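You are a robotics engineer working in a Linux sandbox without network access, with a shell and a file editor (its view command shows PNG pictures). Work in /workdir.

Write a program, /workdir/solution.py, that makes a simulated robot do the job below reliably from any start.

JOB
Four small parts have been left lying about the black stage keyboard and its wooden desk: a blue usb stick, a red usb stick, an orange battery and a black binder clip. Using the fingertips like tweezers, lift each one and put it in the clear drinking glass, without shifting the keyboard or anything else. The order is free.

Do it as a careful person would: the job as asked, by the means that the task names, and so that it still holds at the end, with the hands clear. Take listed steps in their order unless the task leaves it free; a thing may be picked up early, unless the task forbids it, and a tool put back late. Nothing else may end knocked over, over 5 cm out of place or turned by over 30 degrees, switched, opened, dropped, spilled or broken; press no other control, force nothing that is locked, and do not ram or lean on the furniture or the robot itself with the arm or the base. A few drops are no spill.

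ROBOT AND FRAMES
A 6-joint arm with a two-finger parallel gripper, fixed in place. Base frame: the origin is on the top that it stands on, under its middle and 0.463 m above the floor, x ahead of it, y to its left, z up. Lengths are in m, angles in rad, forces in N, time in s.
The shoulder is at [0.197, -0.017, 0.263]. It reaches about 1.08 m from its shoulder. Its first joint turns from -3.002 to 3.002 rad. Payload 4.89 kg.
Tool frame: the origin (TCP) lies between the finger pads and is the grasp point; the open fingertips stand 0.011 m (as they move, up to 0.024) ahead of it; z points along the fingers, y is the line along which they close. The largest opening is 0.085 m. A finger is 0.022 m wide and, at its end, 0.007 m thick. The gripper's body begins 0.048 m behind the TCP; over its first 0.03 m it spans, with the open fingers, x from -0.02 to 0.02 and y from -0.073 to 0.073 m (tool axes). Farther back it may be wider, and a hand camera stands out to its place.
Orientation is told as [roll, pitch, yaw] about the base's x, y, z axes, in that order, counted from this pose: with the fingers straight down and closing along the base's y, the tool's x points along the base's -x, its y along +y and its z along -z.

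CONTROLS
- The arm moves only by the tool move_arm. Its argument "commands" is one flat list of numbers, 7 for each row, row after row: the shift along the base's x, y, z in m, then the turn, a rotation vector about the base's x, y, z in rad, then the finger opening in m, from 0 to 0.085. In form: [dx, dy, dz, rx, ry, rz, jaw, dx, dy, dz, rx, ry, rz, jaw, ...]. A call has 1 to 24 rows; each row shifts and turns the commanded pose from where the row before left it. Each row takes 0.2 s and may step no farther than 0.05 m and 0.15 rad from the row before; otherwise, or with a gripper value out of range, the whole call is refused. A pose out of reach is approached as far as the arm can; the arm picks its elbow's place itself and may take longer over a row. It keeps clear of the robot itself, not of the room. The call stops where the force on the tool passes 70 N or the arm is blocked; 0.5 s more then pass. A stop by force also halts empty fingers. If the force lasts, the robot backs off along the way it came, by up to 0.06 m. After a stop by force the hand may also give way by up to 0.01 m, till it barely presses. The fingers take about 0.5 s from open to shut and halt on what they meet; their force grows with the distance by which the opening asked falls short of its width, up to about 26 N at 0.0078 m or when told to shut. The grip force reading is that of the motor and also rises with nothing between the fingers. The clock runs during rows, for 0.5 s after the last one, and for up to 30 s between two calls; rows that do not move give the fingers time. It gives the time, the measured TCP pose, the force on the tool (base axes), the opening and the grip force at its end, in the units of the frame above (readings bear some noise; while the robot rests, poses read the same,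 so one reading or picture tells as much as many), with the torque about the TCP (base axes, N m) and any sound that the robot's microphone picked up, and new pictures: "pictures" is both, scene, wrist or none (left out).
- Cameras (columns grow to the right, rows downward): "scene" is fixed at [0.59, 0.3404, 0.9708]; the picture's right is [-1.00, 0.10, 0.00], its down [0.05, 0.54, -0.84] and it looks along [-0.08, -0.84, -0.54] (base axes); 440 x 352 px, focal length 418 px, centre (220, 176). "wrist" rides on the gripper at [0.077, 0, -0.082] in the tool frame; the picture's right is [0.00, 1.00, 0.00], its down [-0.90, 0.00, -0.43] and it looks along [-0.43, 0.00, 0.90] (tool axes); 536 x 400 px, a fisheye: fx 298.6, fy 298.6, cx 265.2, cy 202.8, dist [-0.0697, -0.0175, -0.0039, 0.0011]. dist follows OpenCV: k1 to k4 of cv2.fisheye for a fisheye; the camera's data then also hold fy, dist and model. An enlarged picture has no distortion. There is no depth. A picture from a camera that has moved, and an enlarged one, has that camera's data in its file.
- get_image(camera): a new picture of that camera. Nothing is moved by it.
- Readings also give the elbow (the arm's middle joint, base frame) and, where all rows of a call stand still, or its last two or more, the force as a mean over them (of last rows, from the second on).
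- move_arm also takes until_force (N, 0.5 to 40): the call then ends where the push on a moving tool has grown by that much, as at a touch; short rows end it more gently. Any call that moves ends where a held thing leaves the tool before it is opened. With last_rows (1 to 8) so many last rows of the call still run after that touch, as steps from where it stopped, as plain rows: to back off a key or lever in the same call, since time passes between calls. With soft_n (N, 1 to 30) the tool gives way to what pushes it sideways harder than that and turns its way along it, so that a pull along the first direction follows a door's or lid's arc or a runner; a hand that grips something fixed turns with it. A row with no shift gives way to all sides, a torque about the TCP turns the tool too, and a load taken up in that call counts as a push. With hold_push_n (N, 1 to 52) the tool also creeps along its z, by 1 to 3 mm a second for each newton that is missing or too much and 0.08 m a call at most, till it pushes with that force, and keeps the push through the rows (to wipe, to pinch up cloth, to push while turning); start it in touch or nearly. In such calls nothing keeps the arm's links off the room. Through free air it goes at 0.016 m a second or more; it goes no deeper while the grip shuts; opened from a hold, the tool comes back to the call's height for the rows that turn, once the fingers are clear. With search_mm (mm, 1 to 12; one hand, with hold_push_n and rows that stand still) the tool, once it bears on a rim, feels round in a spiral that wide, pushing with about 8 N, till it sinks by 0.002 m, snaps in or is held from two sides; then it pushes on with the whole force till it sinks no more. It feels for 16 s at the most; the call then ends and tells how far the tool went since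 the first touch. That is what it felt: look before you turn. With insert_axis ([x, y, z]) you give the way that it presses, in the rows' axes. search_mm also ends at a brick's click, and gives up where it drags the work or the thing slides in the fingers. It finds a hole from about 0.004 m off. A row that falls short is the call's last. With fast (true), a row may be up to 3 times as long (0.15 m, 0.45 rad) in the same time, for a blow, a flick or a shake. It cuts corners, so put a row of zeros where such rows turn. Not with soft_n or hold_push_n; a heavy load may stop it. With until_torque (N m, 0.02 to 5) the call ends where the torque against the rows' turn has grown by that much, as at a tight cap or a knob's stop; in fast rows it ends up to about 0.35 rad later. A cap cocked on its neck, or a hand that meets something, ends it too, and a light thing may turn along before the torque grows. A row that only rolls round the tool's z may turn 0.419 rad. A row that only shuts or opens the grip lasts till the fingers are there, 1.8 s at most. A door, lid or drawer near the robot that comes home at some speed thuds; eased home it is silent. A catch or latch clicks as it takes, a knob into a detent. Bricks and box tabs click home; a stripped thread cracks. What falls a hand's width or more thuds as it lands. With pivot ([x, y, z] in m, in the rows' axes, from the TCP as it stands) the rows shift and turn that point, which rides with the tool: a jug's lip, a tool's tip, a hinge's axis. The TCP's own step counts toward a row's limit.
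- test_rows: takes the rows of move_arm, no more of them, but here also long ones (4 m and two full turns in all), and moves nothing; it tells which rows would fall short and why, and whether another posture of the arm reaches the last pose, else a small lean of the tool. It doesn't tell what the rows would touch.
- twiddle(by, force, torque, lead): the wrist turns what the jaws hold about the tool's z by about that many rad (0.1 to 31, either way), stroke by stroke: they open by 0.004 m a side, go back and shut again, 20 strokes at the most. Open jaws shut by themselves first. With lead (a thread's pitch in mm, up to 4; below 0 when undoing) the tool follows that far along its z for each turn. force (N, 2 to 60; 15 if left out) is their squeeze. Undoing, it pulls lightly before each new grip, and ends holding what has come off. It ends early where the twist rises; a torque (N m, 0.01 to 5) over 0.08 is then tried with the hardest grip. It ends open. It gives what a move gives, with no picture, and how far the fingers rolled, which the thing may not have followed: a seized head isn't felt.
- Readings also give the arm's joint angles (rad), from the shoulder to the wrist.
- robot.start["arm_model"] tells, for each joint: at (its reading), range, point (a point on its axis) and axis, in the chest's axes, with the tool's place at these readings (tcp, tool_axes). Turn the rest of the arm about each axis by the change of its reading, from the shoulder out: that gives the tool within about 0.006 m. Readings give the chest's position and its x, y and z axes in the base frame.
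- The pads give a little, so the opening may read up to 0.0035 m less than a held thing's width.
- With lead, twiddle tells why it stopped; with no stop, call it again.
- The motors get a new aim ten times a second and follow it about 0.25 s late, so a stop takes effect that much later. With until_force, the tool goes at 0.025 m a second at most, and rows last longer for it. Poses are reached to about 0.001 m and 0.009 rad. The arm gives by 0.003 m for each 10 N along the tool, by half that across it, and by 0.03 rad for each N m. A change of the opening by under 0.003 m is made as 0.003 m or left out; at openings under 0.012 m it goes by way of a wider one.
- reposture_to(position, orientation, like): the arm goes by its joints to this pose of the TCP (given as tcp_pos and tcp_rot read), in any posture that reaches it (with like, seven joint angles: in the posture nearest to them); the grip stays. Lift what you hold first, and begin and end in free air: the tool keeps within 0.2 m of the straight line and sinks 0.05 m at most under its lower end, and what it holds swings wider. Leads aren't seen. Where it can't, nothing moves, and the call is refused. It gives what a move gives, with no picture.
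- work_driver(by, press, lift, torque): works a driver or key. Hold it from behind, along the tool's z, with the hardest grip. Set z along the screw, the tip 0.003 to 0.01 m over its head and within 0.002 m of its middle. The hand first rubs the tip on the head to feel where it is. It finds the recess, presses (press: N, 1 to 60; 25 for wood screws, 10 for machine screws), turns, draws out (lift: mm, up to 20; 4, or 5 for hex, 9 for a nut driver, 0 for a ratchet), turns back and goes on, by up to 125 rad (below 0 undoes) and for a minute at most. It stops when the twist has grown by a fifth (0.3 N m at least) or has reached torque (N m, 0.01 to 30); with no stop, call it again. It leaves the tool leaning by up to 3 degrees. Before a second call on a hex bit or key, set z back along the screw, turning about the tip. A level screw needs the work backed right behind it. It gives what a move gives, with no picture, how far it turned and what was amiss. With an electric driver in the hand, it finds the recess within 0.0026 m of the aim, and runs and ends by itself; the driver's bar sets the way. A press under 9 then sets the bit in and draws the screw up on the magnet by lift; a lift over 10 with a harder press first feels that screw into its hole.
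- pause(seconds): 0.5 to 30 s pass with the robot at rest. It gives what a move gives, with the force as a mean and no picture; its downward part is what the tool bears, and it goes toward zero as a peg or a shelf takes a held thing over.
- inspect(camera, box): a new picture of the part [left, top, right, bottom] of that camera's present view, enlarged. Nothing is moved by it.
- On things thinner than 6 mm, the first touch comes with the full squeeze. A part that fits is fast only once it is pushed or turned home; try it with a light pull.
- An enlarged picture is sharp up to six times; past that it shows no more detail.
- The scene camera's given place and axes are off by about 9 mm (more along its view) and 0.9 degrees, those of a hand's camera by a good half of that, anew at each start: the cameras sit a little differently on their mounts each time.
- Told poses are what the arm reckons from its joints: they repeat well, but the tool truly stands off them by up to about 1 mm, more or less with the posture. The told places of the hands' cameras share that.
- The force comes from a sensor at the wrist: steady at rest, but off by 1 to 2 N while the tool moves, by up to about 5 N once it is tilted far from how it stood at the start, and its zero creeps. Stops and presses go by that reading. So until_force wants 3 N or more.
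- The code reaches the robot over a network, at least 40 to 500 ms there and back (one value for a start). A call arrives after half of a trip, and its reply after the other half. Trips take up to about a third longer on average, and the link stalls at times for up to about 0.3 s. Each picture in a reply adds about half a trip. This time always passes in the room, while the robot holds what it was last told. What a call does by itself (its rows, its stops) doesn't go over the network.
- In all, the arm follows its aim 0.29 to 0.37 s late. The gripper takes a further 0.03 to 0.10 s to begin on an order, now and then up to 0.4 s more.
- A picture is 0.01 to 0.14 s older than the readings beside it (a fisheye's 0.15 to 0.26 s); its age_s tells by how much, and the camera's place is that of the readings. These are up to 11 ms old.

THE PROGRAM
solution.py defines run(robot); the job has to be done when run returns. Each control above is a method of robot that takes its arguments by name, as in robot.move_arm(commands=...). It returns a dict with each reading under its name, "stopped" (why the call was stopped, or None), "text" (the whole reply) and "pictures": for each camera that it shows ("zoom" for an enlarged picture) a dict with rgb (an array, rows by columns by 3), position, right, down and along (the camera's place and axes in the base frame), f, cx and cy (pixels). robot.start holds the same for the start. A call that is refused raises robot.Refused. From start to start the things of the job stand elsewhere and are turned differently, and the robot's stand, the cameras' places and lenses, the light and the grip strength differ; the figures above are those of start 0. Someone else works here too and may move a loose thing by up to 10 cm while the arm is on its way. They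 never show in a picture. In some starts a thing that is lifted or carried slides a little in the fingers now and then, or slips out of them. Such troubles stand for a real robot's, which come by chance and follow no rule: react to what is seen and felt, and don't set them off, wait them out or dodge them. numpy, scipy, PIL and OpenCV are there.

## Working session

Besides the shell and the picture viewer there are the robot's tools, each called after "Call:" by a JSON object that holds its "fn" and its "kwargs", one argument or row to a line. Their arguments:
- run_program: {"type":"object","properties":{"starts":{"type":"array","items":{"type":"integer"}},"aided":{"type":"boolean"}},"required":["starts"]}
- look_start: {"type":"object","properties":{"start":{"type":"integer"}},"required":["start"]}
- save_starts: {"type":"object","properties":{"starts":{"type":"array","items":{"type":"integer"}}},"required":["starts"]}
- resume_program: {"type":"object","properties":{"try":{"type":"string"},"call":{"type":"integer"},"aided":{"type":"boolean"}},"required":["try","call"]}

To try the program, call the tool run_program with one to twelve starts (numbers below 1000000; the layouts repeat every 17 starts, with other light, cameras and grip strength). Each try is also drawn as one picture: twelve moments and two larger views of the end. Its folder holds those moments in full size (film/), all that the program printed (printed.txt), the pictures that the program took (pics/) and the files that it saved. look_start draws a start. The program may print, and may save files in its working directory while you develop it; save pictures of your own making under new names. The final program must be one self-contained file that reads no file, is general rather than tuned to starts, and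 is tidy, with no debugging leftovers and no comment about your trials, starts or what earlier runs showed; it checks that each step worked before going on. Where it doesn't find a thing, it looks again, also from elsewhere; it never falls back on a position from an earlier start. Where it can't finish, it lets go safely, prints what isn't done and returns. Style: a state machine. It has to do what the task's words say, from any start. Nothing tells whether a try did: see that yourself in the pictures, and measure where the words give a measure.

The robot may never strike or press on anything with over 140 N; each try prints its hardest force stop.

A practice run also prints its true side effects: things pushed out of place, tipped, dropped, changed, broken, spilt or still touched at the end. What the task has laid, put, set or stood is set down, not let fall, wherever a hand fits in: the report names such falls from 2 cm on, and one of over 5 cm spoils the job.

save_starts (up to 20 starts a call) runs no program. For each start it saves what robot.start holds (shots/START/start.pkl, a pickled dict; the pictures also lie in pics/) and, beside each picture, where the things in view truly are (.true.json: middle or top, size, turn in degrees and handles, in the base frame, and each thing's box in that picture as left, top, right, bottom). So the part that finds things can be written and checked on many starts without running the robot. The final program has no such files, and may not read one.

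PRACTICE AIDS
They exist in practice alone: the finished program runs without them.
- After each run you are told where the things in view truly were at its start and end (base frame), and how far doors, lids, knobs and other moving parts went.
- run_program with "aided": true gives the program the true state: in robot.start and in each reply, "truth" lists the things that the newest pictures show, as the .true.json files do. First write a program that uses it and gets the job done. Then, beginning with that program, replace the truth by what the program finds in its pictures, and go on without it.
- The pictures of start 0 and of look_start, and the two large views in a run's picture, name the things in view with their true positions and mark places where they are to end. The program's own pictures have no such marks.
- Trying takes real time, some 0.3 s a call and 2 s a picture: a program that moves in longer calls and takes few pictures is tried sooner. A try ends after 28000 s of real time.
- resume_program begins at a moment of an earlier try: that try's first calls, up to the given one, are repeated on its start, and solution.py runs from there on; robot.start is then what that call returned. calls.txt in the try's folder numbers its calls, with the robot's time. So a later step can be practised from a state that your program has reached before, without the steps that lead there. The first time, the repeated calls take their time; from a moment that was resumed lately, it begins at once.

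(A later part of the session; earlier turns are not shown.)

```bash
cd /workdir/dev; ls; ls src; wc -l src/*; cat build.py; cat inject.py; ls ../runs | tail -20
```

```text
base.py
build.py
data.py
ed.py
gather1.py
gather2.py
hook.py
inject.py
kin.py
mont.py
o2.py
off.py
prep.py
sol.py
src
summ.py
t1.py
t10.py
t11.py
t12.py
t13.py
t14.py
t15.py
t16.py
t17.py
t18.py
t19.py
t2.py
t3.py
t4.py
t5.py
t6.py
t7.py
t8.py
t9.py
vis.py
a_head.py
b_view.py
c_find.py
d_room.py
e_job.py
  101 src/a_head.py
  195 src/b_view.py
  283 src/c_find.py
  270 src/d_room.py
  484 src/e_job.py
 1333 total
import glob, sys, os
here=os.path.dirname(os.path.abspath(__file__))
src=''.join(open(f).read() for f in sorted(glob.glob(here+'/src/*.py'))).rstrip()+'\n'
open(here+'/sol.py','w').write(src)
if len(sys.argv)>1:
    extra=''.join('\n'+open(here+'/'+f+'.py').read() for f in sys.argv[2:]) if sys.argv[1]=='dev' else ''
    open(here+'/../solution.py','w').write(src+(open(here+'/hook.py').read()+extra if sys.argv[1]=='dev' else ''))

# ---- dev: drop parts at random during the carry
_rng=[None]; _dropped={}
_ga=_Rob.__getattr__
def _ga2(s,n):
    f=_ga(s,n)
    if n!='move_arm': return f
    def g(**k):
        j=_J[0]
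        if _rng[0] is None: _rng[0]=np.random.default_rng(int(abs(s.start['pictures']['scene']['position'][0])*1e6)+_SEED)
        rows=np.reshape(k['commands'],(-1,7))
        if _S[0].startswith('carry') and j.arm.held is not None and len(rows)>6 and _dropped.get(j.part,0)<_DROPS[j.part.name[:3]]:
            _dropped[j.part]=_dropped.get(j.part,0)+1
            at=_rng[0].integers(1,len(rows)-2); rows=rows[:at+2].copy(); rows[at:,6]=j.arm.width+0.01
            f(commands=rows.ravel().tolist()); rep=f(commands=[0.0]*28); _say('   INJECT drop at',rep['tcp_pos'])
            return dict(rep,stopped='injected')
        return f(**k)
    return g
_Rob.__getattr__=_ga2
_SEED=0; _DROPS=dict(bin=2,bat=1,blu=1,red=1)
005_start19
005_start6
005_start8
005_start9
006_start0
007_start6
008_start6
009_start6
010_start14
010_start6
010_start8
011_start6
012_start18
012_start20
012_start22
012_start8
013_start0
013_start2
013_start7
013_start9
```

```bash
cd /workdir/dev; cat src/a_head.py src/b_view.py src/c_find.py
```

```text
"""Pick two USB sticks, a battery and a binder clip off a keyboard and its desk and put them in a glass.

The hand camera surveys the place from many sides. Those pictures calibrate the camera and give a point
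cloud, against which every motion is planned. Each part is then measured from close by, pinched, carried
and let go as deep in the glass as the hand fits. The class Job at the end is the state machine.

A pose is [x, y, z, lean about x, lean about y, yaw]: the downward tool, turned by yaw and then leaned.
"""
from dataclasses import dataclass
from itertools import product

import cv2
import numpy as np
from scipy import ndimage
from scipy.optimize import least_squares
from scipy.sparse import coo_matrix
from scipy.sparse.csgraph import connected_components
from scipy.spatial.transform import Rotation

UP = np.array([0.0, 0.0, 1.0])
TOOL_DOWN = np.diag([-1.0, 1.0, -1.0])
JAW_OPEN = 0.085
CAMERA_IN_TOOL = np.array([0.077, 0.0, -0.082])
TOOL_Z_IN_CAMERA = np.array([0.0, -0.431, 0.902])

GLASS_HEIGHT = 0.085
GLASS_RADIUS = 0.0408
GLASS_WALL = 0.0024
GLASS_TAPER = 0.08
GLASS_FLOOR = 0.011

SURVEY_HEIGHT = 0.66    # until the room is mapped the hand stays up here, above everything on the desk
RELEASE_PLAY = 0.004    # by how much the fingers open inside the glass
BLOCKED = 50.0          # the cost of a pose that can't be taken


class Setback(Exception):
    """A step didn't work out; the job goes on another way."""


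# ---------------------------------------------------------------- geometry

def turn(vector):
    """Rotation matrix (or matrices) of a rotation vector."""
    return Rotation.from_rotvec(vector).as_matrix()


def unit(vectors):
    return vectors / np.linalg.norm(vectors, axis=-1, keepdims=True)


def wrap(angle, period=2 * np.pi):
    return (angle + period / 2) % period - period / 2


def heading(vector):
    return np.arctan2(vector[..., 1], vector[..., 0])


def level(angle):
    """Horizontal unit vector(s) with that heading."""
    return np.stack([np.cos(angle), np.sin(angle), np.zeros_like(angle)], -1)


def tool_axes(poses):
    flat = np.reshape(poses, (-1, 6))
    axes = turn(np.c_[flat[:, 3:5], np.zeros(len(flat))]) @ turn(flat[:, 5:] * UP) @ TOOL_DOWN
    return axes.reshape(np.shape(poses)[:-1] + (3, 3))


def pose_of(position, axes):
    """The pose with these tool axes; its yaw lies within half a turn of zero."""
    tilt = np.cross(UP, -axes[:, 2])
    lean = tilt / np.sinc(np.arccos(np.clip(-axes[2, 2], -1, 1)) / np.pi)
    return np.r_[position, lean[:2], heading(-turn(-lean) @ axes[:, 0])]


def placed(poses, points):
    """Points of the tool frame in the base frame, for each pose."""
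    return poses[..., None, :3] + points[:, :3] @ np.swapaxes(tool_axes(poses), -1, -2)


def shifted(pose, shift):
    return pose + np.concatenate([shift, np.zeros_like(shift)], -1)


def along(polyline, spacing):
    """Evenly spaced points on a polyline, each with its tangent."""
    points, tangents = [], []
    for a, b in zip(np.array(polyline[:-1], float), np.array(polyline[1:], float)):
        count = max(1, round(np.linalg.norm(b - a) / spacing))
        points += [a + (b - a) * (k + 0.5) / count for k in range(count)]
        tangents += [unit(b - a)] * count
    return np.array(points), np.array(tangents)


def tip_reach(jaw):
    """How far the fingertips stand ahead of the TCP at an opening."""
    return 0.0104 + np.sqrt(0.05715 ** 2 - (0.0376 - (JAW_OPEN - jaw) / 2) ** 2) - 0.04304


# ---------------------------------------------------------------- pictures

class View:
    """A picture of the hand camera, fisheye or enlarged, with the hand's pose at that moment."""

    def __init__(self, picture, pose, jaw, mount):
        self.rgb = picture["rgb"]
        self.size = np.array(self.rgb.shape[1::-1])
        self.focal = np.array([picture["f"], picture.get("fy", picture["f"])], float)
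        self.centre = np.array([picture["cx"], picture["cy"]], float)
        self.dist = picture.get("dist")
        self.pose, self.jaw = pose, jaw
        self.told_origin = np.array(picture["position"], float)
        left, _, right = np.linalg.svd(np.array([picture[k] for k in ("right", "down", "along")], float).T)
        self.told_axes = left @ right
        self.correct(mount)

    def correct(self, mount):
        """Applies the camera's offset on its mount: a shift and a turn in the camera's own axes."""
        self.origin = self.told_origin + self.told_axes @ mount[:3]
        self.axes = self.told_axes @ turn(mount[3:])
        self.clear = np.full(self.rgb.shape[:2], 255, np.uint8)
        if self.dist is not None:
            rows, columns = np.indices(self.clear.shape)
            self.clear[np.hypot(columns - self.centre[0], rows - self.centre[1]) > 0.92 * self.focal[0]] = 0
        tip, half = tip_reach(self.jaw), self.jaw / 2
        boxes = [(0.011, half, half + 0.008, 0.0, 0.04), (0.012, half, half + 0.016, 0.018, 0.055),
                 (0.016, half - 0.003, half + 0.032, 0.042, 0.065), (0.016, half, 0.073, 0.055, 0.08),
                 (0.02, 0.0, 0.073, 0.075, 0.1)]
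        for (x, inner, outer, near, far), side in product(boxes, (-1, 1)):
            self.hide(list(product((-x, 0.0, x), side * np.linspace(inner, outer, 4), tip - np.linspace(near, far, 3))),
                      0.0025 if mount.any() else 0.006)

    def hide(self, points, margin):
        """Marks what these points of the tool frame cover in the picture as being of no use."""
        points = (np.array(points)[:, None] + list(product((-margin, margin), repeat=3))).reshape(-1, 3)
        pixels = np.clip(self.project(placed(self.pose, points)), -5000, 5000)
        cv2.fillConvexPoly(self.clear, cv2.convexHull(pixels.astype(np.int32)), 0)

    def _distortion(self, angle):
        square, k = angle * angle, self.dist
        return 1 + square * (k[0] + square * (k[1] + square * (k[2] + square * k[3])))

    def project(self, points):
        local = (points - self.origin) @ self.axes
        if self.dist is None:
            return self.centre + self.focal * local[..., :2] / np.maximum(local[..., 2:], 1e-4)
        radius = np.hypot(local[..., 0], local[..., 1]) + 1e-9
        angle = np.minimum(np.arctan2(radius, local[..., 2]), 1.4)
        return self.centre + self.focal * local[..., :2] * (angle * self._distortion(angle) / radius)[..., None]

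    def bearings(self, pixels):
        """Unit rays through the pixels, in the camera's axes."""
        flat = (pixels - self.centre) / self.focal
        radius = np.linalg.norm(flat, axis=-1) + 1e-9
        angle = np.arctan(radius)
        if self.dist is not None:
            for _ in range(15):
                angle = np.minimum(radius / self._distortion(angle), 1.4)
        return np.concatenate([flat * (np.sin(angle) / radius)[..., None], np.cos(angle)[..., None]], -1)

    def rays(self, pixels):
        return self.bearings(pixels) @ self.axes.T

    def sample(self, image, points):
        """The values of an image of this view at a grid of points, and whether those are in sight."""
        pixels = np.clip(self.project(points), -9, 9999).astype(np.float32)
        values = cv2.remap(image, pixels, None, cv2.INTER_LINEAR, borderMode=cv2.BORDER_REPLICATE)
        return values, cv2.remap(self.clear, pixels, None, cv2.INTER_NEAREST) > 0


def feature_tracks(views):
    """Features seen in three views or more, as a bearing, a view number and a track number per sighting."""
    sift = cv2.SIFT_create(2500, contrastThreshold=0.012, edgeThreshold=12, enable_precise_upscale=True)
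    bearings, descriptors = [], []
    for view in views:
        grey = (255 * (cv2.cvtColor(view.rgb, cv2.COLOR_RGB2GRAY) / 255) ** 0.7).astype(np.uint8)
        keys, described = sift.detectAndCompute(grey, cv2.erode(view.clear, np.ones((21, 21))))
        small = np.array([key.size < 14 for key in keys])
        bearings.append(view.bearings(np.array([key.pt for key in keys])[small]))
        descriptors.append(np.sqrt(described / described.sum(1, keepdims=True))[small])
    first = np.cumsum([0] + [len(b) for b in bearings])
    links = []
    for i, j in zip(*np.tril_indices(len(views), -1)):
        rays_i, rays_j = bearings[i] @ views[i].axes.T, bearings[j] @ views[j].axes.T
        epipolar = unit(np.cross(rays_i, views[i].origin - views[j].origin))
        distance = 2 - 2 * descriptors[i] @ descriptors[j].T
        distance[(np.abs(epipolar @ rays_j.T) > 0.06) | (rays_i @ rays_j.T < 0.7)] = 2
        match = distance.argmin(1)
        best, second = np.partition(distance, 1, axis=1)[:, :2].T
        good = (best < 0.55 * second) & (best < 0.25) & (distance.argmin(0)[match] == np.arange(len(match)))
        links += zip(first[i] + np.flatnonzero(good), first[j] + match[good])
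    graph = coo_matrix((np.ones(len(links)), np.array(links).T), (first[-1], first[-1]))
    track = connected_components(graph, directed=False)[1]
    number = np.repeat(np.arange(len(views)), np.diff(first))
    sightings = np.bincount(track)
    distinct = np.bincount(np.unique(track * len(views) + number) // len(views))
    keep = ((sightings >= 3) & (sightings == distinct))[track]
    return np.vstack(bearings)[keep], number[keep], np.unique(track[keep], return_inverse=True)[1]


def calibrate(views):
    """The camera's offset on its mount, by bundle adjustment over views with different hand turns."""
    bearings, number, track = feature_tracks(views)
    origins = np.array([view.told_origin for view in views])
    axes = np.array([view.told_axes for view in views])

    def misses(values):
        each = values[6:].reshape(-1, 6) if len(values) > 6 else np.zeros((len(views), 6))
        start = (origins + axes @ values[:3] + each[:, :3])[number]
        rays = np.einsum("nij,nj->ni", (turn(each[:, 3:]) @ axes @ turn(values[3:6]))[number], bearings)
        across = np.eye(3) - rays[:, :, None] * rays[:, None, :]
        matrix, vector = np.zeros((track.max() + 1, 3, 3)), np.zeros((track.max() + 1, 3, 1))
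        np.add.at(matrix, track, across)
        np.add.at(vector, track, across @ start[..., None])
        points = np.linalg.solve(matrix + 1e-9 * np.eye(3), vector)[..., 0]
        return (unit(points[track] - start) - rays) * views[0].focal[0]

    def adjusted(values, spread, **options):
        return least_squares(lambda v: np.r_[misses(v).ravel(), 0.35 * v / spread], values,
                             x_scale=spread, **options).x

    mount, spread = np.zeros(6), np.repeat([0.005, 0.01], 3)
    for scale, limit in ((3, 4), (1, 1.5), (0.5, 1)):
        mount = adjusted(mount, spread, loss="cauchy", f_scale=scale)
        worst = np.zeros(track.max() + 1)
        np.maximum.at(worst, track, np.linalg.norm(misses(mount), axis=1))
        keep = worst[track] < max(limit, np.median(worst))
        bearings, number, track = bearings[keep], number[keep], np.unique(track[keep], return_inverse=True)[1]
    spread = np.r_[spread, np.tile(np.repeat([0.0003, 0.0005], 3), len(views))]
    return adjusted(np.r_[mount, np.zeros(6 * len(views))], spread, loss="soft_l1", f_scale=0.5, max_nfev=8)[:6]


def depth_map(view, others):
    """A point for every second pixel, by sweeping horizontal planes, and whether it can be trusted."""
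    def grey(v):
        return cv2.GaussianBlur(np.sqrt(v.rgb.astype(np.float32).mean(2)), (0, 0), 1.0)

    def mean(image):
        return cv2.blur(image, (7, 7))

    rows, columns = np.indices(view.clear.shape)[:, ::2, ::2]
    rays = view.rays(np.stack([columns, rows], -1))
    slope = rays / np.minimum(rays[..., 2:], -0.2)
    drops = 1 / np.linspace(1 / (view.origin[2] + 0.5), 1 / 0.17, 110)
    own = grey(view)[::2, ::2].copy()
    own_mean = mean(own)
    own_variance = mean(own * own) - own_mean ** 2 + 0.003
    images, scores = [grey(other) for other in others], []
    for drop in drops:
        points = view.origin - slope[::2, ::2] * drop
        best, second = np.zeros_like(own), np.zeros_like(own)
        for other, image in zip(others, images):
            pixels = cv2.warpAffine(other.project(points).astype(np.float32), 2 * np.eye(2, 3), own.shape[::-1],
                                    borderMode=cv2.BORDER_REPLICATE)
            seen = cv2.remap(image, pixels, None, cv2.INTER_LINEAR)
            seen_mean = mean(seen)
            variance = mean(seen * seen) - seen_mean ** 2 + 0.003
            match = (mean(own * seen) - own_mean * seen_mean) / np.sqrt(own_variance * variance)
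            match *= cv2.remap(other.clear, pixels, None, cv2.INTER_NEAREST) > 0
            best, second = np.maximum(best, match), np.maximum(second, np.minimum(best, match))
        scores.append((best + second) / 2)
    scores = np.array(scores)
    peak = np.clip(scores.argmax(0), 1, len(drops) - 2)
    below, top, above = (np.take_along_axis(scores, peak[None] + k, 0)[0] for k in (-1, 0, 1))
    fraction = np.clip((above - below) / (2 * np.maximum(2 * top - above - below, 1e-4)), -0.5, 0.5)
    drop = np.interp(peak + fraction, np.arange(len(drops)), drops)
    return view.origin - slope * drop[..., None], (top > 0.7) & (view.clear[::2, ::2] > 0) & (rays[..., 2] < -0.4)


def point_cloud(views):
    """The points on which the depth maps of at least three views agree."""
    maps = []
    for view in views:
        others = sorted((other for other in views if other is not view),
                        key=lambda other: np.linalg.norm(other.origin - view.origin)
                        + 0.1 * np.linalg.norm(other.axes[:, 2] - view.axes[:, 2]))
        maps.append(depth_map(view, others[:4]))
    cloud = []
    for view, (points, trusted) in zip(views, maps):
        points = points[trusted]
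        tolerance = 0.004 + 0.02 * (view.origin[2] - points[:, 2]) ** 2
        agreeing, against = np.zeros(len(points)), np.zeros(len(points))
        for other, (other_points, other_trusted) in zip(views, maps):
            if other is not view:
                cells = np.rint(other.project(points) / 2).astype(int)
                inside = ((cells >= 0) & (cells < other_trusted.shape[::-1])).all(1)
                column, row = (cells * inside[:, None]).T
                seen, rise = inside & other_trusted[row, column], points[:, 2] - other_points[row, column, 2]
                agreeing += seen & (np.abs(rise) < tolerance)
                against += seen & (rise > 0.03)
        cloud.append(points[(agreeing >= 2) & (agreeing > against)])
    return np.vstack(cloud)


# ---------------------------------------------------------------- the things and how they are found

def blueness(red, green, blue):
    return np.minimum(blue - red, 1.6 * (blue - green)) / (blue + 40)


def redness(red, green, blue):
    return (red - green - 1.5 * np.maximum(green - blue, 0)) / (red + 40)


def orangeness(red, green, blue):
    return np.minimum(red - blue, np.minimum(2.2 * (red - green), 3.5 * (green - blue))) / (0.4 * red + 180)


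def mirrored(*polylines):
    return [[(x, side * y, z) for x, y, z in line] for line in polylines for side in (1, -1)]


@dataclass(eq=False)
class Part:
    """A part in its own frame: the origin is the middle of the body, and x points to the narrow tail."""
    name: str
    body: tuple             # length, width and height of the piece that is pinched
    tail: tuple             # length and width of the plug, cap or handles
    pinch: float            # where along x the fingers close
    outline: list           # edges that show from above and tell the two ends apart
    colour: object = None   # evidence of the body's colour; without one the outline alone is matched
    round: bool = False

    @property
    def least_score(self):
        """Rough sightings that score less than this aren't worth a closer look."""
        return 0.08 if self.colour else 0.33

    def hull(self):
        """Points whose convex hull is the body."""
        half = np.array(self.body) / 2
        if self.round:
            return np.array([(end * half[0], half[1] * np.cos(a), half[2] * np.sin(a))
                             for end in (-1, 1) for a in np.arange(24) * np.pi / 12])
        bevel = 0.0012
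        bulges = unit(np.array([d for d in product((0, 1), repeat=3) if any(d)], float))
        return np.vstack([np.array(sign) * (half - bevel + bevel * bulges) for sign in product((-1, 1), repeat=3)])

    def corners(self):
        """Points that bound the whole part."""
        length, width, height = np.array(self.body) / 2
        return np.array([(x, y * side, z * top) for side, top in product((-1, 1), repeat=2) for x, y, z in
                         ((-length, width, height), (length, width, height),
                          (length + self.tail[0], self.tail[1] / 2, height / 2))])


PLUG = mirrored([(0.022, 0.006, 0.0022), (0.033, 0.006, 0.0022), (0.033, 0.0, 0.0022)])
CAP = mirrored([(0.020, 0.007, 0.0), (0.029, 0.007, 0.0)], [(0.0292, 0.004, 0.006), (0.0292, 0.0, 0.006)])
CLIP = mirrored([(-0.0107, 0.0, 0.0085), (-0.0107, 0.016, 0.0085), (0.0052, 0.016, 0.0085), (0.0052, 0.0, 0.0085)],
                [(0.0097, 0.0127, 0.0), (0.0127, 0.0075, 0.0), (0.0162, 0.0054, 0.0), (0.0357, 0.0063, 0.0),
                 (0.0392, 0.0042, 0.0), (0.0402, 0.0, 0.0)])
RIM = [GLASS_RADIUS * level(np.radians(np.arange(-180.0, 181.0, 5.0)))]
NEAR_RIM = [GLASS_RADIUS * level(np.radians(np.arange(-70.0, 71.0, 5.0)))]

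PARTS = [Part("binder clip", (0.024, 0.032, 0.017), (0.028, 0.013), 0.005, CLIP),
         Part("battery", (0.038, 0.014, 0.014), (0.012, 0.014), 0.005, CAP, orangeness, round=True),
         Part("blue USB stick", (0.042, 0.018, 0.008), (0.012, 0.012), 0.002, PLUG, blueness),
         Part("red USB stick", (0.042, 0.018, 0.008), (0.012, 0.012), 0.002, PLUG, redness)]


@dataclass
class Sighting:
    centre: np.ndarray
    axes: np.ndarray
    score: float

    def place(self, points):
        return self.centre + points @ self.axes.T


def patch(centre, half, cell):
    """A square horizontal grid of points, indexed by x and y."""
    steps = np.arange(-round(half / cell), round(half / cell) + 1) * cell
    return centre + np.stack(np.meshgrid(steps, steps, [0.0], indexing="ij"), -1)[:, :, 0]


def cell_of(grid):
    return grid[1, 0, 0] - grid[0, 0, 0]


def seen_from_above(view, image, grid):
    """An image of a view laid out on a grid, with a weight that is zero where the view is of no use."""
    rays = grid - view.origin
    distance = np.linalg.norm(rays, axis=-1)
    pixels_per_cell = cell_of(grid) * view.focal[0] / distance.min()
    values, in_sight = view.sample(cv2.GaussianBlur(image, (0, 0), max(0.4 * pixels_per_cell, 0.4)), grid)
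    steepness = -rays[..., 2] / distance
    return values, (in_sight * (steepness > 0.5) * (steepness / distance) ** 2).astype(np.float32)


def colour_image(part, view):
    channels = np.moveaxis(cv2.GaussianBlur(view.rgb.astype(np.float32), (0, 0), 0.7), -1, 0)
    return np.maximum(part.colour(*channels), 0)


def edge_field(views, grid, blur):
    """The edges that the views show on a grid, as complex numbers with twice the angle of their normals."""
    total, weights = 0, 1e-6
    for view in views:
        values, weight = seen_from_above(view, np.log(view.rgb.astype(np.float32) + 12), grid)
        if weight.any():
            weight *= cv2.erode(weight, np.ones((3, 3))) > 0
            slope = cv2.Sobel(values, -1, 0, 1) + 1j * cv2.Sobel(values, -1, 1, 0)
            direction = ndimage.gaussian_filter((slope * slope).sum(-1), blur / cell_of(grid))
            energy = ndimage.gaussian_filter((np.abs(slope) ** 2).sum(-1), blur / cell_of(grid))
            grain = 3 * np.median(energy[weight >= weight.max() / 4]) + 1e-4
            total, weights = total + weight * direction / (energy + grain), weights + weight
    return total / weights + np.zeros(grid.shape[:2], np.complex64)


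def outline_scores(outline, views, grid, yaws, blur):
    """How well the outline's edges show, for each yaw and with its origin at each point of the grid."""
    cell = cell_of(grid)
    samples = [along(line, cell / 2) for line in outline]
    points, tangents = (np.vstack(column) for column in zip(*samples))
    half = int(np.linalg.norm(points[:, :2], axis=1).max() / cell) + 2
    scores = np.zeros((len(yaws),) + grid.shape[:2], np.float32)
    for height in np.unique(points[:, 2]):
        field, layer = edge_field(views, grid + height * UP, blur), points[:, 2] == height
        for score, yaw in zip(scores, yaws):
            kernel = np.zeros((2 * half + 1, 2 * half + 1), complex)
            cells = np.rint((points[layer] @ turn(yaw * UP).T)[:, :2] / cell).astype(int) + half
            np.add.at(kernel, tuple(cells.T), -np.exp(2j * (heading(tangents[layer]) + yaw)) / len(points))
            for piece in (np.real, np.imag):
                score += cv2.filter2D(np.float32(piece(field)), -1, piece(kernel), borderType=cv2.BORDER_CONSTANT)
    return scores


def colour_scores(part, views, grid, yaws):
    """By how much a bar of the body's size has more of its colour than any of the bar's four flanks."""
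    layers = [seen_from_above(view, colour_image(part, view), grid) for view in views]
    colour = sum(values * weight for values, weight in layers) / (sum(weight for _, weight in layers) + 1e-6)
    length, width = np.array(part.body[:2]) / 2
    offsets, scores = patch(np.zeros(3), length + 0.011, cell_of(grid)), []
    for yaw in yaws:
        x, y, _ = np.moveaxis(offsets @ turn(yaw * UP), -1, 0)
        regions = [(np.abs(x) < length) & (np.abs(y) < width)]
        for side in (-1, 1):
            regions += [(np.abs(x) < length) & (np.abs(side * y - width - 0.005) < 0.004),
                        (np.abs(y) < width) & (np.abs(side * x - length - 0.005) < 0.004)]
        inside, *flanks = (cv2.filter2D(colour, -1, region / region.sum()) for region in regions)
        scores.append(inside - np.max(flanks, 0))
    return np.array(scores)


def peaks(scores, grid, yaws, count=1, apart=0.015):
    """The best separate maxima of a score volume, best first."""
    best = scores.max(0)
    tops = np.argwhere(best == ndimage.maximum_filter(best, round(2 * apart / cell_of(grid))))
    tops = tops[np.argsort(-best[tuple(tops.T)])[:count]]
    return [Sighting(grid[i, j], turn(yaws[scores[:, i, j].argmax()] * UP), best[i, j]) for i, j in tops]


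def spot(part, views, grid, count=1, allowed=True):
    """Rough sightings of a part whose middle may be at any allowed point of the grid."""
    if part.colour:
        yaws = np.radians(np.arange(0, 180, 12))
        return peaks(colour_scores(part, views, grid, yaws) * allowed, grid, yaws, count)
    cell = cell_of(grid)
    yaws = np.arange(0, 2 * np.pi, cell / 0.012)
    return peaks(outline_scores(part.outline, views, grid, yaws, cell) * allowed, grid, yaws, count)


def fit_outline(outline, views, rough, yaw_steps):
    """A sighting made exact by matching its outline on a fine grid."""
    grid = patch(rough.centre, 0.05, 0.0004)
    yaws = heading(rough.axes[:, 0]) + np.radians(yaw_steps)
    near = np.linalg.norm(grid - rough.centre, axis=-1) < 0.005
    return peaks(outline_scores(outline, views, grid, yaws, 0.0006) * near, grid, yaws)[0]


def colour_rim(part, view, image, sighting, span):
    """Points on the body's silhouette, each with its normal and the pixel within span where the colour ends."""
    hull = part.hull()
    ring = hull[cv2.convexHull(view.project(sighting.place(hull)).astype(np.float32), returnPoints=False)[:, 0]]
    points, tangents = along(np.r_[ring, ring[:1]], 0.0015)
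    hidden = (np.abs(points[:, 0]) > part.body[0] / 2 - 0.003) & (points @ sighting.axes[2] < 0.001)
    points, tangents = points[~hidden], tangents[~hidden]
    pixels = view.project(sighting.place(points))
    normals = unit(view.project(sighting.place(points + 0.001 * tangents)) - pixels)[:, ::-1] * [1, -1]
    scale = view.focal[0] / np.linalg.norm(sighting.centre - view.origin)
    steps = np.arange(-span, span, 0.0001)
    probes = (pixels[:, None] + scale * steps[:, None] * normals[:, None]).astype(np.float32)
    fall = -ndimage.gaussian_filter1d(cv2.remap(image, probes, None, cv2.INTER_LINEAR), 3, order=1, mode="nearest")
    fall *= 1 + 0.4 * steps / span
    found = cv2.remap(view.clear, probes, None, cv2.INTER_NEAREST).all(1) & (fall.max(1) > 0.004)
    ends = probes[np.arange(len(probes)), fall.argmax(1)]
    return points[found], normals[found] / scale, ends[found], len(found)


def fit_colour(part, views, rough, roll=0.0, resting=False):
    """A sighting made exact by fitting the body to the rim of its colour, scored by the share that fits.

    A resting part is level at the rough height. Otherwise any print on a flat top face fixes the height:
    it has to coincide in the first and the last view.
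    """
    def sighting(values, score=0.0):
        return Sighting(values[:3], Rotation.from_euler("xyz", values[3:]).as_matrix(), score)

    def gaps(values):
        return np.concatenate([((view.project(sighting(values).place(points)) - ends) * normals).sum(1)
                               for view, (points, normals, ends, _) in zip(views, rims)]) / 0.0003

    def mismatch(values):
        first, last = (ndimage.map_coordinates(prints[k], views[k].project(sighting(values).place(face)).T[::-1],
                                               order=1) for k in (0, -1))
        return (first - last) / 0.04

    images, prints = [colour_image(part, view) for view in views], []
    for view, image in zip(views, images):
        millimetre = 0.001 * view.focal[0] / np.linalg.norm(rough.centre - view.origin)
        prints.append(cv2.GaussianBlur(image, (0, 0), 0.4 * millimetre) - cv2.GaussianBlur(image, (0, 0), millimetre))
    face = patch(UP * part.body[2] / 2, part.body[0] / 2, 0.0006).reshape(-1, 3)
    face = face[(np.abs(face[:, :2]) < np.array(part.body[:2]) / 2 - 0.004).all(1) & (roll == 0) & (not part.round)]
    start = values = np.r_[rough.centre, roll, 0.0, heading(rough.axes[:, 0])]
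    for span, weight in ((0.005, 0), (0.004, 0), (0.003, 1), (0.002, 2), (0.0015, 2)):
        spread = np.array([0.02, 0.02, 0.01, 0.03 if weight == 2 and not part.round else 0.001, 0.1, 1.0])
        spread[[2, 4]] *= 0.002 if resting else 1
        rims = [colour_rim(part, view, image, sighting(values), span) for view, image in zip(views, images)]
        values = least_squares(lambda v: np.r_[gaps(v), weight * mismatch(v), (v - start) / spread], values,
                               loss="cauchy", f_scale=span / 0.001, x_scale=0.1 * spread, max_nfev=30).x
    return sighting(values, np.sum(np.abs(gaps(values)) < 2.5) / sum(rim[3] for rim in rims))


def outline_support(outline, views, sighting):
    """How well an edge shows at each millimetre of the outline that is in sight, from -1 to 1."""
    points, tangents = (np.vstack(column) for column in zip(*(along(line, 0.001) for line in outline)))
    points, tangents = sighting.place(points), tangents @ sighting.axes.T
    grid = patch(np.r_[sighting.centre[:2], points[:, 2].mean()], 0.045, 0.0004)
    edges = edge_field(views, grid, 0.0008)[tuple(np.rint((points - grid[0, 0])[:, :2].T / cell_of(grid)).astype(int))]
    return -np.real(edges * np.exp(-2j * heading(tangents)))[edges != 0]


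def measure(part, views, rough, desk):
    """The exact sighting of a part in close views from different places, or None if they don't show it."""
    if not part.colour:
        grid = patch(np.r_[rough.centre[:2], desk + part.body[2] / 2], 0.07, 0.0008)
        exact = fit_outline(part.outline, views, spot(part, views, grid)[0], np.arange(-4, 4.1, 0.5))
        return exact if exact.score > 0.45 else None
    spots = [spot(part, [view], patch(rough.centre, 0.06, 0.0008))[0] for view in views]
    if min(each.score for each in spots) < part.least_score:
        return None
    across = [np.eye(3) - np.outer(ray, ray) for ray in (unit(s.centre - v.origin) for s, v in zip(spots, views))]
    crossing = np.linalg.solve(sum(across), sum(a @ view.origin for a, view in zip(across, views)))
    resting = part.round and crossing[2] < desk + 0.03
    if resting:
        ray = crossing - views[-1].origin
        crossing = crossing + ray * (desk + part.body[2] / 2 - crossing[2]) / ray[2]
    start = Sighting(crossing, spots[0].axes, 0.0)
    exact = fit_colour(part, views, start, resting=resting)
    if exact.score < 0.7 and not part.round:
        exact = max([exact] + [fit_colour(part, views, start, roll) for roll in (-0.6, 0.6, np.pi / 2)],
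                    key=lambda each: each.score)
    if exact.score < 0.5:
        return None
    return max((exact, Sighting(exact.centre, exact.axes * [-1, -1, 1], exact.score)),
               key=lambda each: outline_support(part.outline, views, each).sum())


def find_rim(views, grid, allowed=True):
    """The middle of the glass's rim if the views show it at an allowed point of the grid, else None."""
    best, weak_side = None, 0.17
    for rough in peaks(outline_scores(RIM, views, grid, [0.0], 0.0015) * allowed, grid, [0.0], 5, 0.005):
        exact = fit_outline(RIM, views, rough, [0.0])
        support = outline_support(RIM, views, exact)
        if len(support) > 900 * np.pi * GLASS_RADIUS and np.percentile(support, 22) > weak_side:
            best, weak_side = exact.centre, np.percentile(support, 22)
    return best


def rim_surrounds_hand(view, rim):
    """Whether the near side of the rim shows where it should: between the camera and the fingers."""
    view.clear[:] = 255
    arc = fit_outline(NEAR_RIM, [view], Sighting(rim, turn(heading(view.origin - rim) * UP), 0.0), [0.0])
    return arc.score > 0.3 and np.percentile(outline_support(NEAR_RIM, [view], arc), 22) > 0.11
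```

```bash
cd /workdir/dev; cat src/d_room.py
```

```text
# ---------------------------------------------------------------- the room and the planning of motions

class Room:
    """The place as a point cloud shows it: the desk's height, the surfaces on it and distances to obstacles."""
    CELL = 0.004
    THICKNESS = 0.045

    def __init__(self, cloud):
        radius = np.hypot(cloud[:, 0], cloud[:, 1])
        near = cloud[(radius > 0.4) & (radius < 0.9) & (cloud[:, 2] > 0.0)]
        layers = np.unique(np.floor(near / [0.01, 0.01, 0.002]).astype(int), axis=0)[:, 2]
        widest = 0.002 * (ndimage.uniform_filter1d(np.bincount(layers).astype(float), 3).argmax() + 0.5)
        self.desk = np.median(near[np.abs(near[:, 2] - widest) < 0.004, 2])
        self.middle = np.r_[np.percentile(near[near[:, 2] > self.desk - 0.01, :2], (1, 99), axis=0).mean(0), self.desk]
        self.grid = patch(self.middle, 0.44, self.CELL)
        self.corner = self.grid[0, 0] - 0.02 * UP
        self.shape = np.array(self.grid.shape[:2] + (round(0.46 / self.CELL),))
        cells = self.cells(cloud)
        inside = ((cells >= 0) & (cells < self.shape)).all(1)
        self.cloud = cloud[inside]
        self.glass = None
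        self.travel_height = self.desk + GLASS_HEIGHT + 0.015      # clears the glass, wherever it is put
        self.build()

    def cells(self, points):
        return np.rint((points - self.corner) / self.CELL).astype(int)

    def build(self):
        counts = np.zeros(self.shape, np.float32)
        np.add.at(counts, tuple(self.cells(self.cloud).T), 1)
        solid = (counts > 0) & (ndimage.uniform_filter(counts, 3) * 27 > 5.5)
        depth = round(self.THICKNESS / self.CELL) | 1
        solid = ndimage.maximum_filter1d(solid, depth, axis=2, origin=-(depth // 2))
        self.field = (ndimage.distance_transform_edt(~solid) * self.CELL).astype(np.float32)

        running = np.cumsum(counts[:, :, :round(0.18 / self.CELL)], 2)
        heights = self.corner[2] + self.CELL * (running >= running[..., -1:] / 2).argmax(2)
        gap, nearest = ndimage.distance_transform_edt(running[..., -1] == 0, return_indices=True)
        self.heights = ndimage.median_filter(heights[tuple(nearest)], 3)
        self.raised = ndimage.uniform_filter(np.float32(self.heights > self.desk + 0.05), 31)
        pieces = ndimage.label(gap <= 2)[0]
        top = ndimage.binary_fill_holes(pieces == np.bincount(pieces[pieces > 0]).argmax())
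        self.inland = ndimage.distance_transform_edt(top) * self.CELL - 0.015
        self.work = (self.inland > -0.005) & (np.hypot(self.grid[..., 0], self.grid[..., 1]) < 0.93)

    def open_desk(self):
        """The points of the largest connected piece of bare desk."""
        pieces = ndimage.label(self.work & (np.abs(self.heights - self.desk) < 0.007))[0]
        return self.grid[pieces == np.bincount(pieces[pieces > 0]).argmax()]

    def flatten(self, centre, radius, height):
        """Takes a loose thing that stands on the desk out of the cloud; build() makes that count."""
        within = np.linalg.norm((self.cloud - centre)[:, :2], axis=1) < radius
        self.cloud[within & (self.cloud[:, 2] < self.desk + height), 2] = self.desk

    def lookup(self, chart, points):
        cells = np.clip(self.cells(points), 0, self.shape - 1)
        return chart[cells[..., 0], cells[..., 1]]

    def surface(self, grid):
        """The grid, laid onto the surfaces on which a part may rest."""
        return grid + UP * (self.lookup(self.heights, grid) - grid[..., 2])[..., None]

    def distance(self, points):
        cells = np.moveaxis((points - self.corner) / self.CELL, -1, 0)
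        return ndimage.map_coordinates(self.field, cells, order=1, mode="constant", cval=0.1)

    def glass_distance(self, points):
        """Distance to the wall of the glass, from inside or outside."""
        if self.glass is None:
            return np.ones(points.shape[:-1])
        x, y, z = np.moveaxis(points - self.glass, -1, 0)
        wall = GLASS_RADIUS + GLASS_TAPER * np.minimum(z, 0)
        return np.hypot(np.hypot(x, y) - wall, np.maximum(z, 0)) - GLASS_WALL / 2


def hand_spheres(jaw):
    """Spheres [x, y, z, radius] in the tool frame that cover the hand and its camera."""
    tip, half = tip_reach(jaw), jaw / 2
    pivot = (0.0105, half + 0.0257, tip - 0.049)
    rods = [((0.0078, half + 0.0035, tip), (0.0078, half + 0.0035, tip - 0.024), 0.0038, 0.008),
            ((0.006, half + 0.005, tip - 0.022), (0.007, half + 0.013, tip - 0.042), 0.005, 0.008),
            (pivot, (0.0105, 0.058 + 0.1 * jaw, -0.078), 0.0072, 0.014)]
    spheres = [(side * x, other * y, z, radius) for start, end, radius, spacing in rods
               for x, y, z in along([start, end], spacing)[0] for side, other in product((-1, 1), repeat=2)]
    spheres += [(side * x, other * y, z, 0.0072) for x, y, z in (pivot, (0.0105, 0.058 + 0.1 * jaw, -0.082))
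                for side, other in product((-1, 1), repeat=2)]
    spheres += [(0.0, y, -0.072, 0.024) for y in (-0.024, 0.0, 0.024)]
    spheres += [(0.0, 0.0, -z, 0.04) for z in np.arange(0.11, 0.3, 0.025)]
    spheres += [(-0.04, 0.0, -0.1, 0.024), (-0.04, 0.0, -0.177, 0.015),
                (0.082, 0.0, -0.098, 0.022), (0.055, 0.0, -0.108, 0.018)]
    return np.array(spheres)


def wrist_links(poses, axes):
    """Points along the wrist's links, and whether the arm can take each pose."""
    shoulder = np.array([0.06, 0.0, 0.263])
    centre = poses[..., :3] - 0.242 * axes[..., 2]
    spoke = centre - shoulder
    swing = heading(spoke) - np.arcsin(np.minimum(0.134 / np.hypot(spoke[..., 0], spoke[..., 1]), 1))
    sideways = level(swing + np.pi / 2)
    knee = centre - 0.1 * unit(np.cross(axes[..., 2], sideways))
    forearm = knee - 0.134 * sideways
    feasible = (np.linalg.norm(forearm - shoulder, axis=-1) < 0.805) & (np.abs(swing - poses[..., 5]) < 2.9)
    feasible &= (np.hypot(poses[..., 0], poses[..., 1]) > 0.42) & (np.linalg.norm(poses[..., 3:5], axis=-1) < 0.85)
    return np.stack([(centre + knee) / 2, knee, (knee + forearm) / 2, forearm], -2), feasible


def strain(room, poses, spheres, glass=True):
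    """How unwelcome each pose is: 0 in free air, about 1 when close to something, over BLOCKED when impossible."""
    points = placed(poses, spheres)
    links, feasible = wrist_links(poses, tool_axes(poses))
    gap = np.minimum((room.distance(points) - spheres[:, 3]).min(-1), room.distance(links).min(-1) - 0.06)
    if glass:
        gap = np.minimum(gap, 2 * (room.glass_distance(points) - spheres[:, 3]).min(-1))
    return (np.maximum(1 - gap / 0.03, 0)) ** 2 + BLOCKED * ((gap < 0.0) | ~feasible)


def effort(start, poses):
    """A small cost for the way from one pose to others."""
    change = poses - start
    return 0.1 * np.linalg.norm(change[..., :3], axis=-1) + 0.02 * np.linalg.norm(change[..., 3:], axis=-1)


def leans(amounts, directions=8):
    return [np.zeros(2)] + [amount * level(angle)[:2] for amount in amounts
                            for angle in np.arange(directions) * 2 * np.pi / directions]


def yaws_near(position, count):
    """Yaws spread over the range that the last joint has at this place."""
    return heading(position) - 0.2 + np.linspace(-2.75, 2.75, count)


def plan_route(room, start, goal, spheres, carrying=False):
    """Poses that lead to the goal clear of the room; a carried part stays low and over the desk."""
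    shares = np.linspace(0, 1, 14, endpoint=False)[:, None]

    def cost(vias):
        corners = np.concatenate([np.broadcast_to(start, (len(vias), 1, 6)), vias,
                                  np.broadcast_to(goal, (len(vias), 1, 6))], 1)
        legs = np.diff(corners, axis=1)
        poses = corners[:, :-1, None] + legs[:, :, None] * shares
        lengths = np.linalg.norm(legs[..., :3], axis=-1) + 0.04 * np.linalg.norm(legs[..., 3:], axis=-1)
        lowest = poses[..., 2] - drop
        rate = 1 + 8 * strain(room, poses, spheres, glass=False) + 1000 * np.maximum(floor - lowest, 0)
        if carrying:
            rate += 10 * (lowest - floor) + 40 * np.maximum(0.07 - room.lookup(room.inland, poses[..., :3]), 0)
        return (rate.mean(-1) * lengths).sum(-1), poses

    drop = spheres[:, 2].max()
    floor = min(room.travel_height, start[2] - drop, goal[2] - drop)
    random = np.random.default_rng(0)
    vias = start + (goal - start) * np.array([[1 / 3], [2 / 3]])
    length = np.linalg.norm((goal - start)[:3]) + 0.04 * np.linalg.norm((goal - start)[3:])
    if cost(vias[None])[0][0] > 1.2 * length:
        spread = np.tile([0.07, 0.07, 0.06, 0.1, 0.1, 0.1 + 0.3 * abs(goal[5] - start[5])], (2, 1))
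        best = vias[None]
        for _ in range(7):
            trials = np.concatenate([best, vias + spread * random.standard_normal((90, 2, 6))])
            best = trials[np.argsort(cost(trials)[0])[:10]]
            vias, spread = best.mean(0), 0.7 * best.std(0) + 0.3 * spread
        vias = best[0]
    if strain(room, cost(vias[None])[1], spheres - [0, 0, 0, 0.003], glass=False).max() > BLOCKED:
        raise Setback("no free way for the hand")
    return [vias[0], vias[1], goal]


def plan_view(room, start, target, distance, direction, spheres, yaw=None):
    """A free pose from which the camera sees the target from about that distance and direction."""
    yaws = yaws_near(target, 17)
    poses = np.array([np.r_[0, 0, 0, lean, each] for each in yaws for lean in leans((0.25, 0.5, 0.75))])
    poses = shifted(poses, target - tool_axes(poses) @ [0.045, 0.0, distance + CAMERA_IN_TOOL[2]])
    sight = placed(poses, CAMERA_IN_TOOL[None])[:, 0] - target
    line = target + sight[:, None] * np.linspace(0.06 / distance, 1, 30)[:, None]
    cost = 3 * strain(room, poses, spheres) + np.linalg.norm(unit(sight) - unit(direction), axis=1)
    cost += 2 * (room.distance(line).min(1) < 0.008)
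    cost += BLOCKED * (poses[:, 2] - spheres[:, 2].max() < room.travel_height)
    cost += effort(start, poses) if yaw is None else 0.4 * np.abs(poses[:, 5] - yaw)
    if cost.min() > BLOCKED:
        raise Setback("no free place to look from")
    return poses[cost.argmin()]


@dataclass
class Grasp:
    pinch: np.ndarray       # the pose in which the fingers close
    hover: np.ndarray       # the pose from which the hand goes down
    aside: np.ndarray       # a pose beside that, for a second view
    width: float
    opening: float


def plan_grasp(room, start, part, sighting, variant, like=None):
    """How to pinch the part across its body, with the fingertips just above what it rests on."""
    length_axis = sighting.axes[:, 0]
    on_edge = abs(sighting.axes[2, 1]) > abs(sighting.axes[2, 2]) and not part.round
    width, height = part.body[:0:-1] if on_edge else part.body[1:]
    normal = sighting.axes[:, 1 if on_edge else 2]
    normal = normal * np.sign(normal[2])
    foot = sighting.centre - normal * height / 2
    on_desk = foot[2] < room.desk + 0.003 and normal[2] > 0.995
    if on_desk:
        foot, normal, length_axis = np.r_[foot[:2], room.desk], UP, level(heading(length_axis))
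    shift, play, favourite = variant
    opening = width + play
    spot_on_part = foot + (part.pinch + shift) * length_axis
    tips = np.array([(x, side * (jaw / 2 + y), tip_reach(jaw)) for jaw in (width, opening)
                     for x, y, side in product((-0.011, 0.011), (0.0, 0.007), (-1, 1))])
    poses, costs = [], []
    for way, pitch, roll in product((-1, 1), np.radians(np.arange(-40, 41, 8)), np.radians([0, -3, 3, -7, 7, -14, 14, -24, 24])):
        axes = np.c_[way * length_axis, np.cross(-normal, way * length_axis), -normal] @ turn([roll, pitch, 0.0])
        position = spot_on_part - tip_reach(width) * axes[:, 2]
        lowest = ((position + tips @ axes.T - foot) @ normal).min()
        pose = pose_of(position + normal * ((0.0007 if on_desk else 0.0015) - lowest), axes)
        pose[5] = heading(position) - 0.2 + wrap(pose[5] - heading(position) + 0.2)
        poses.append(pose)
        costs.append(1.5 * pitch ** 2 + 0.3 * abs(pitch) + abs(roll) * (0.008 / height) ** 2 * (3 + 30 * abs(roll)))
    poses, costs = np.array(poses), np.array(costs)
    axes = tool_axes(poses)
    rise = max(room.travel_height + 0.003 - foot[2], 0.05)
    hovers = shifted(poses, axes[..., 2] * rise / axes[:, 2:, 2])
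    above_tips = hand_spheres(opening)
    line = poses + (hovers - poses) * np.linspace(0, 1, 7)[:, None, None]
    costs += strain(room, line, above_tips[above_tips[:, 2] < tip_reach(opening) - 0.04]).max(0)
    costs += BLOCKED * ((room.glass_distance(placed(line, above_tips)) - above_tips[:, 3]).min((0, 2)) < 0.001)
    offsets = np.array([(-0.07, 0.0, 0.0), (-0.045, 0.04, 0.0), (-0.045, -0.04, 0.0)])
    asides = shifted(hovers, np.einsum("nij,kj->kni", axes, offsets))
    asides[..., 2] = np.maximum(asides[..., 2], hovers[:, 2])
    aside_costs = 0.5 * strain(room, asides, hand_spheres(opening + 0.016)) + 0.1 * (np.arange(3) != favourite)[:, None]
    costs += aside_costs.min(0)
    costs += effort(start, poses) if like is None else 2 * np.linalg.norm((poses - like)[:, 3:], axis=1)
    best = costs.argmin()
    if costs[best] > BLOCKED:
        raise Setback("no room for the hand at the " + part.name)
    return Grasp(poses[best], hovers[best], asides[aside_costs[:, best].argmin(), best], width, opening)


def plan_insertion(room, start, width, held):
    """The poses above and inside the glass between which the held points go in deepest, clear of everything."""
    hand = hand_spheres(width + RELEASE_PLAY)
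    spheres = np.r_[hand, np.c_[held, np.zeros(len(held))]]
    tip = np.array([0.0, 0.0, tip_reach(width)])
    options = np.array([np.r_[0, 0, 0, lean, yaw] for yaw in np.r_[start[5], yaws_near(room.glass, 19)]
                        for lean in leans((0.12, 0.24, 0.36, 0.48, 0.6), 12)])
    options = shifted(options, room.glass - 0.025 * UP - tool_axes(options) @ tip)
    ways = (UP - tool_axes(options)[..., 2]) / 2
    ways /= ways[:, 2:]
    lean = np.linalg.norm(options[:, 3:5], axis=1)
    line = shifted(options, ways * np.array([-0.012, 0.02, 0.055])[:, None, None])
    costs = strain(room, line, hand[hand[:, 2] < -0.03], glass=False).max(0) + 1.2 * lean ** 2 + 0.1 * lean
    costs += effort(start, options)
    rises = np.arange(0.05, -0.018, -0.002)
    offsets = patch(np.zeros(3), 0.012, 0.002).reshape(-1, 3)
    plans = []
    for index in np.argsort(costs)[:10]:
        poses = shifted(options[index], offsets[:, None] + ways[index] * rises[:, None])
        gaps = np.minimum.accumulate((room.glass_distance(placed(poses, spheres)) - spheres[:, 3]).min(-1), 1)
        best = np.clip(gaps, 0, 0.007).sum(1).argmax()
        last = max(np.sum(gaps[best] > 0.002) - 1, 0)
        inside = poses[best, last]
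        lift = room.travel_height + 0.005 - placed(inside, spheres)[:, 2].min()
        plans.append((costs[index] + 30 * (rises[last] - rises[-1]) + BLOCKED * (rises[last] > 0.01),
                      shifted(inside, ways[index] * lift), inside))
    cost, above, inside = min(plans, key=lambda plan: plan[0])
    if cost > BLOCKED:
        raise Setback("no room for the hand at the glass")
    return above, inside
```

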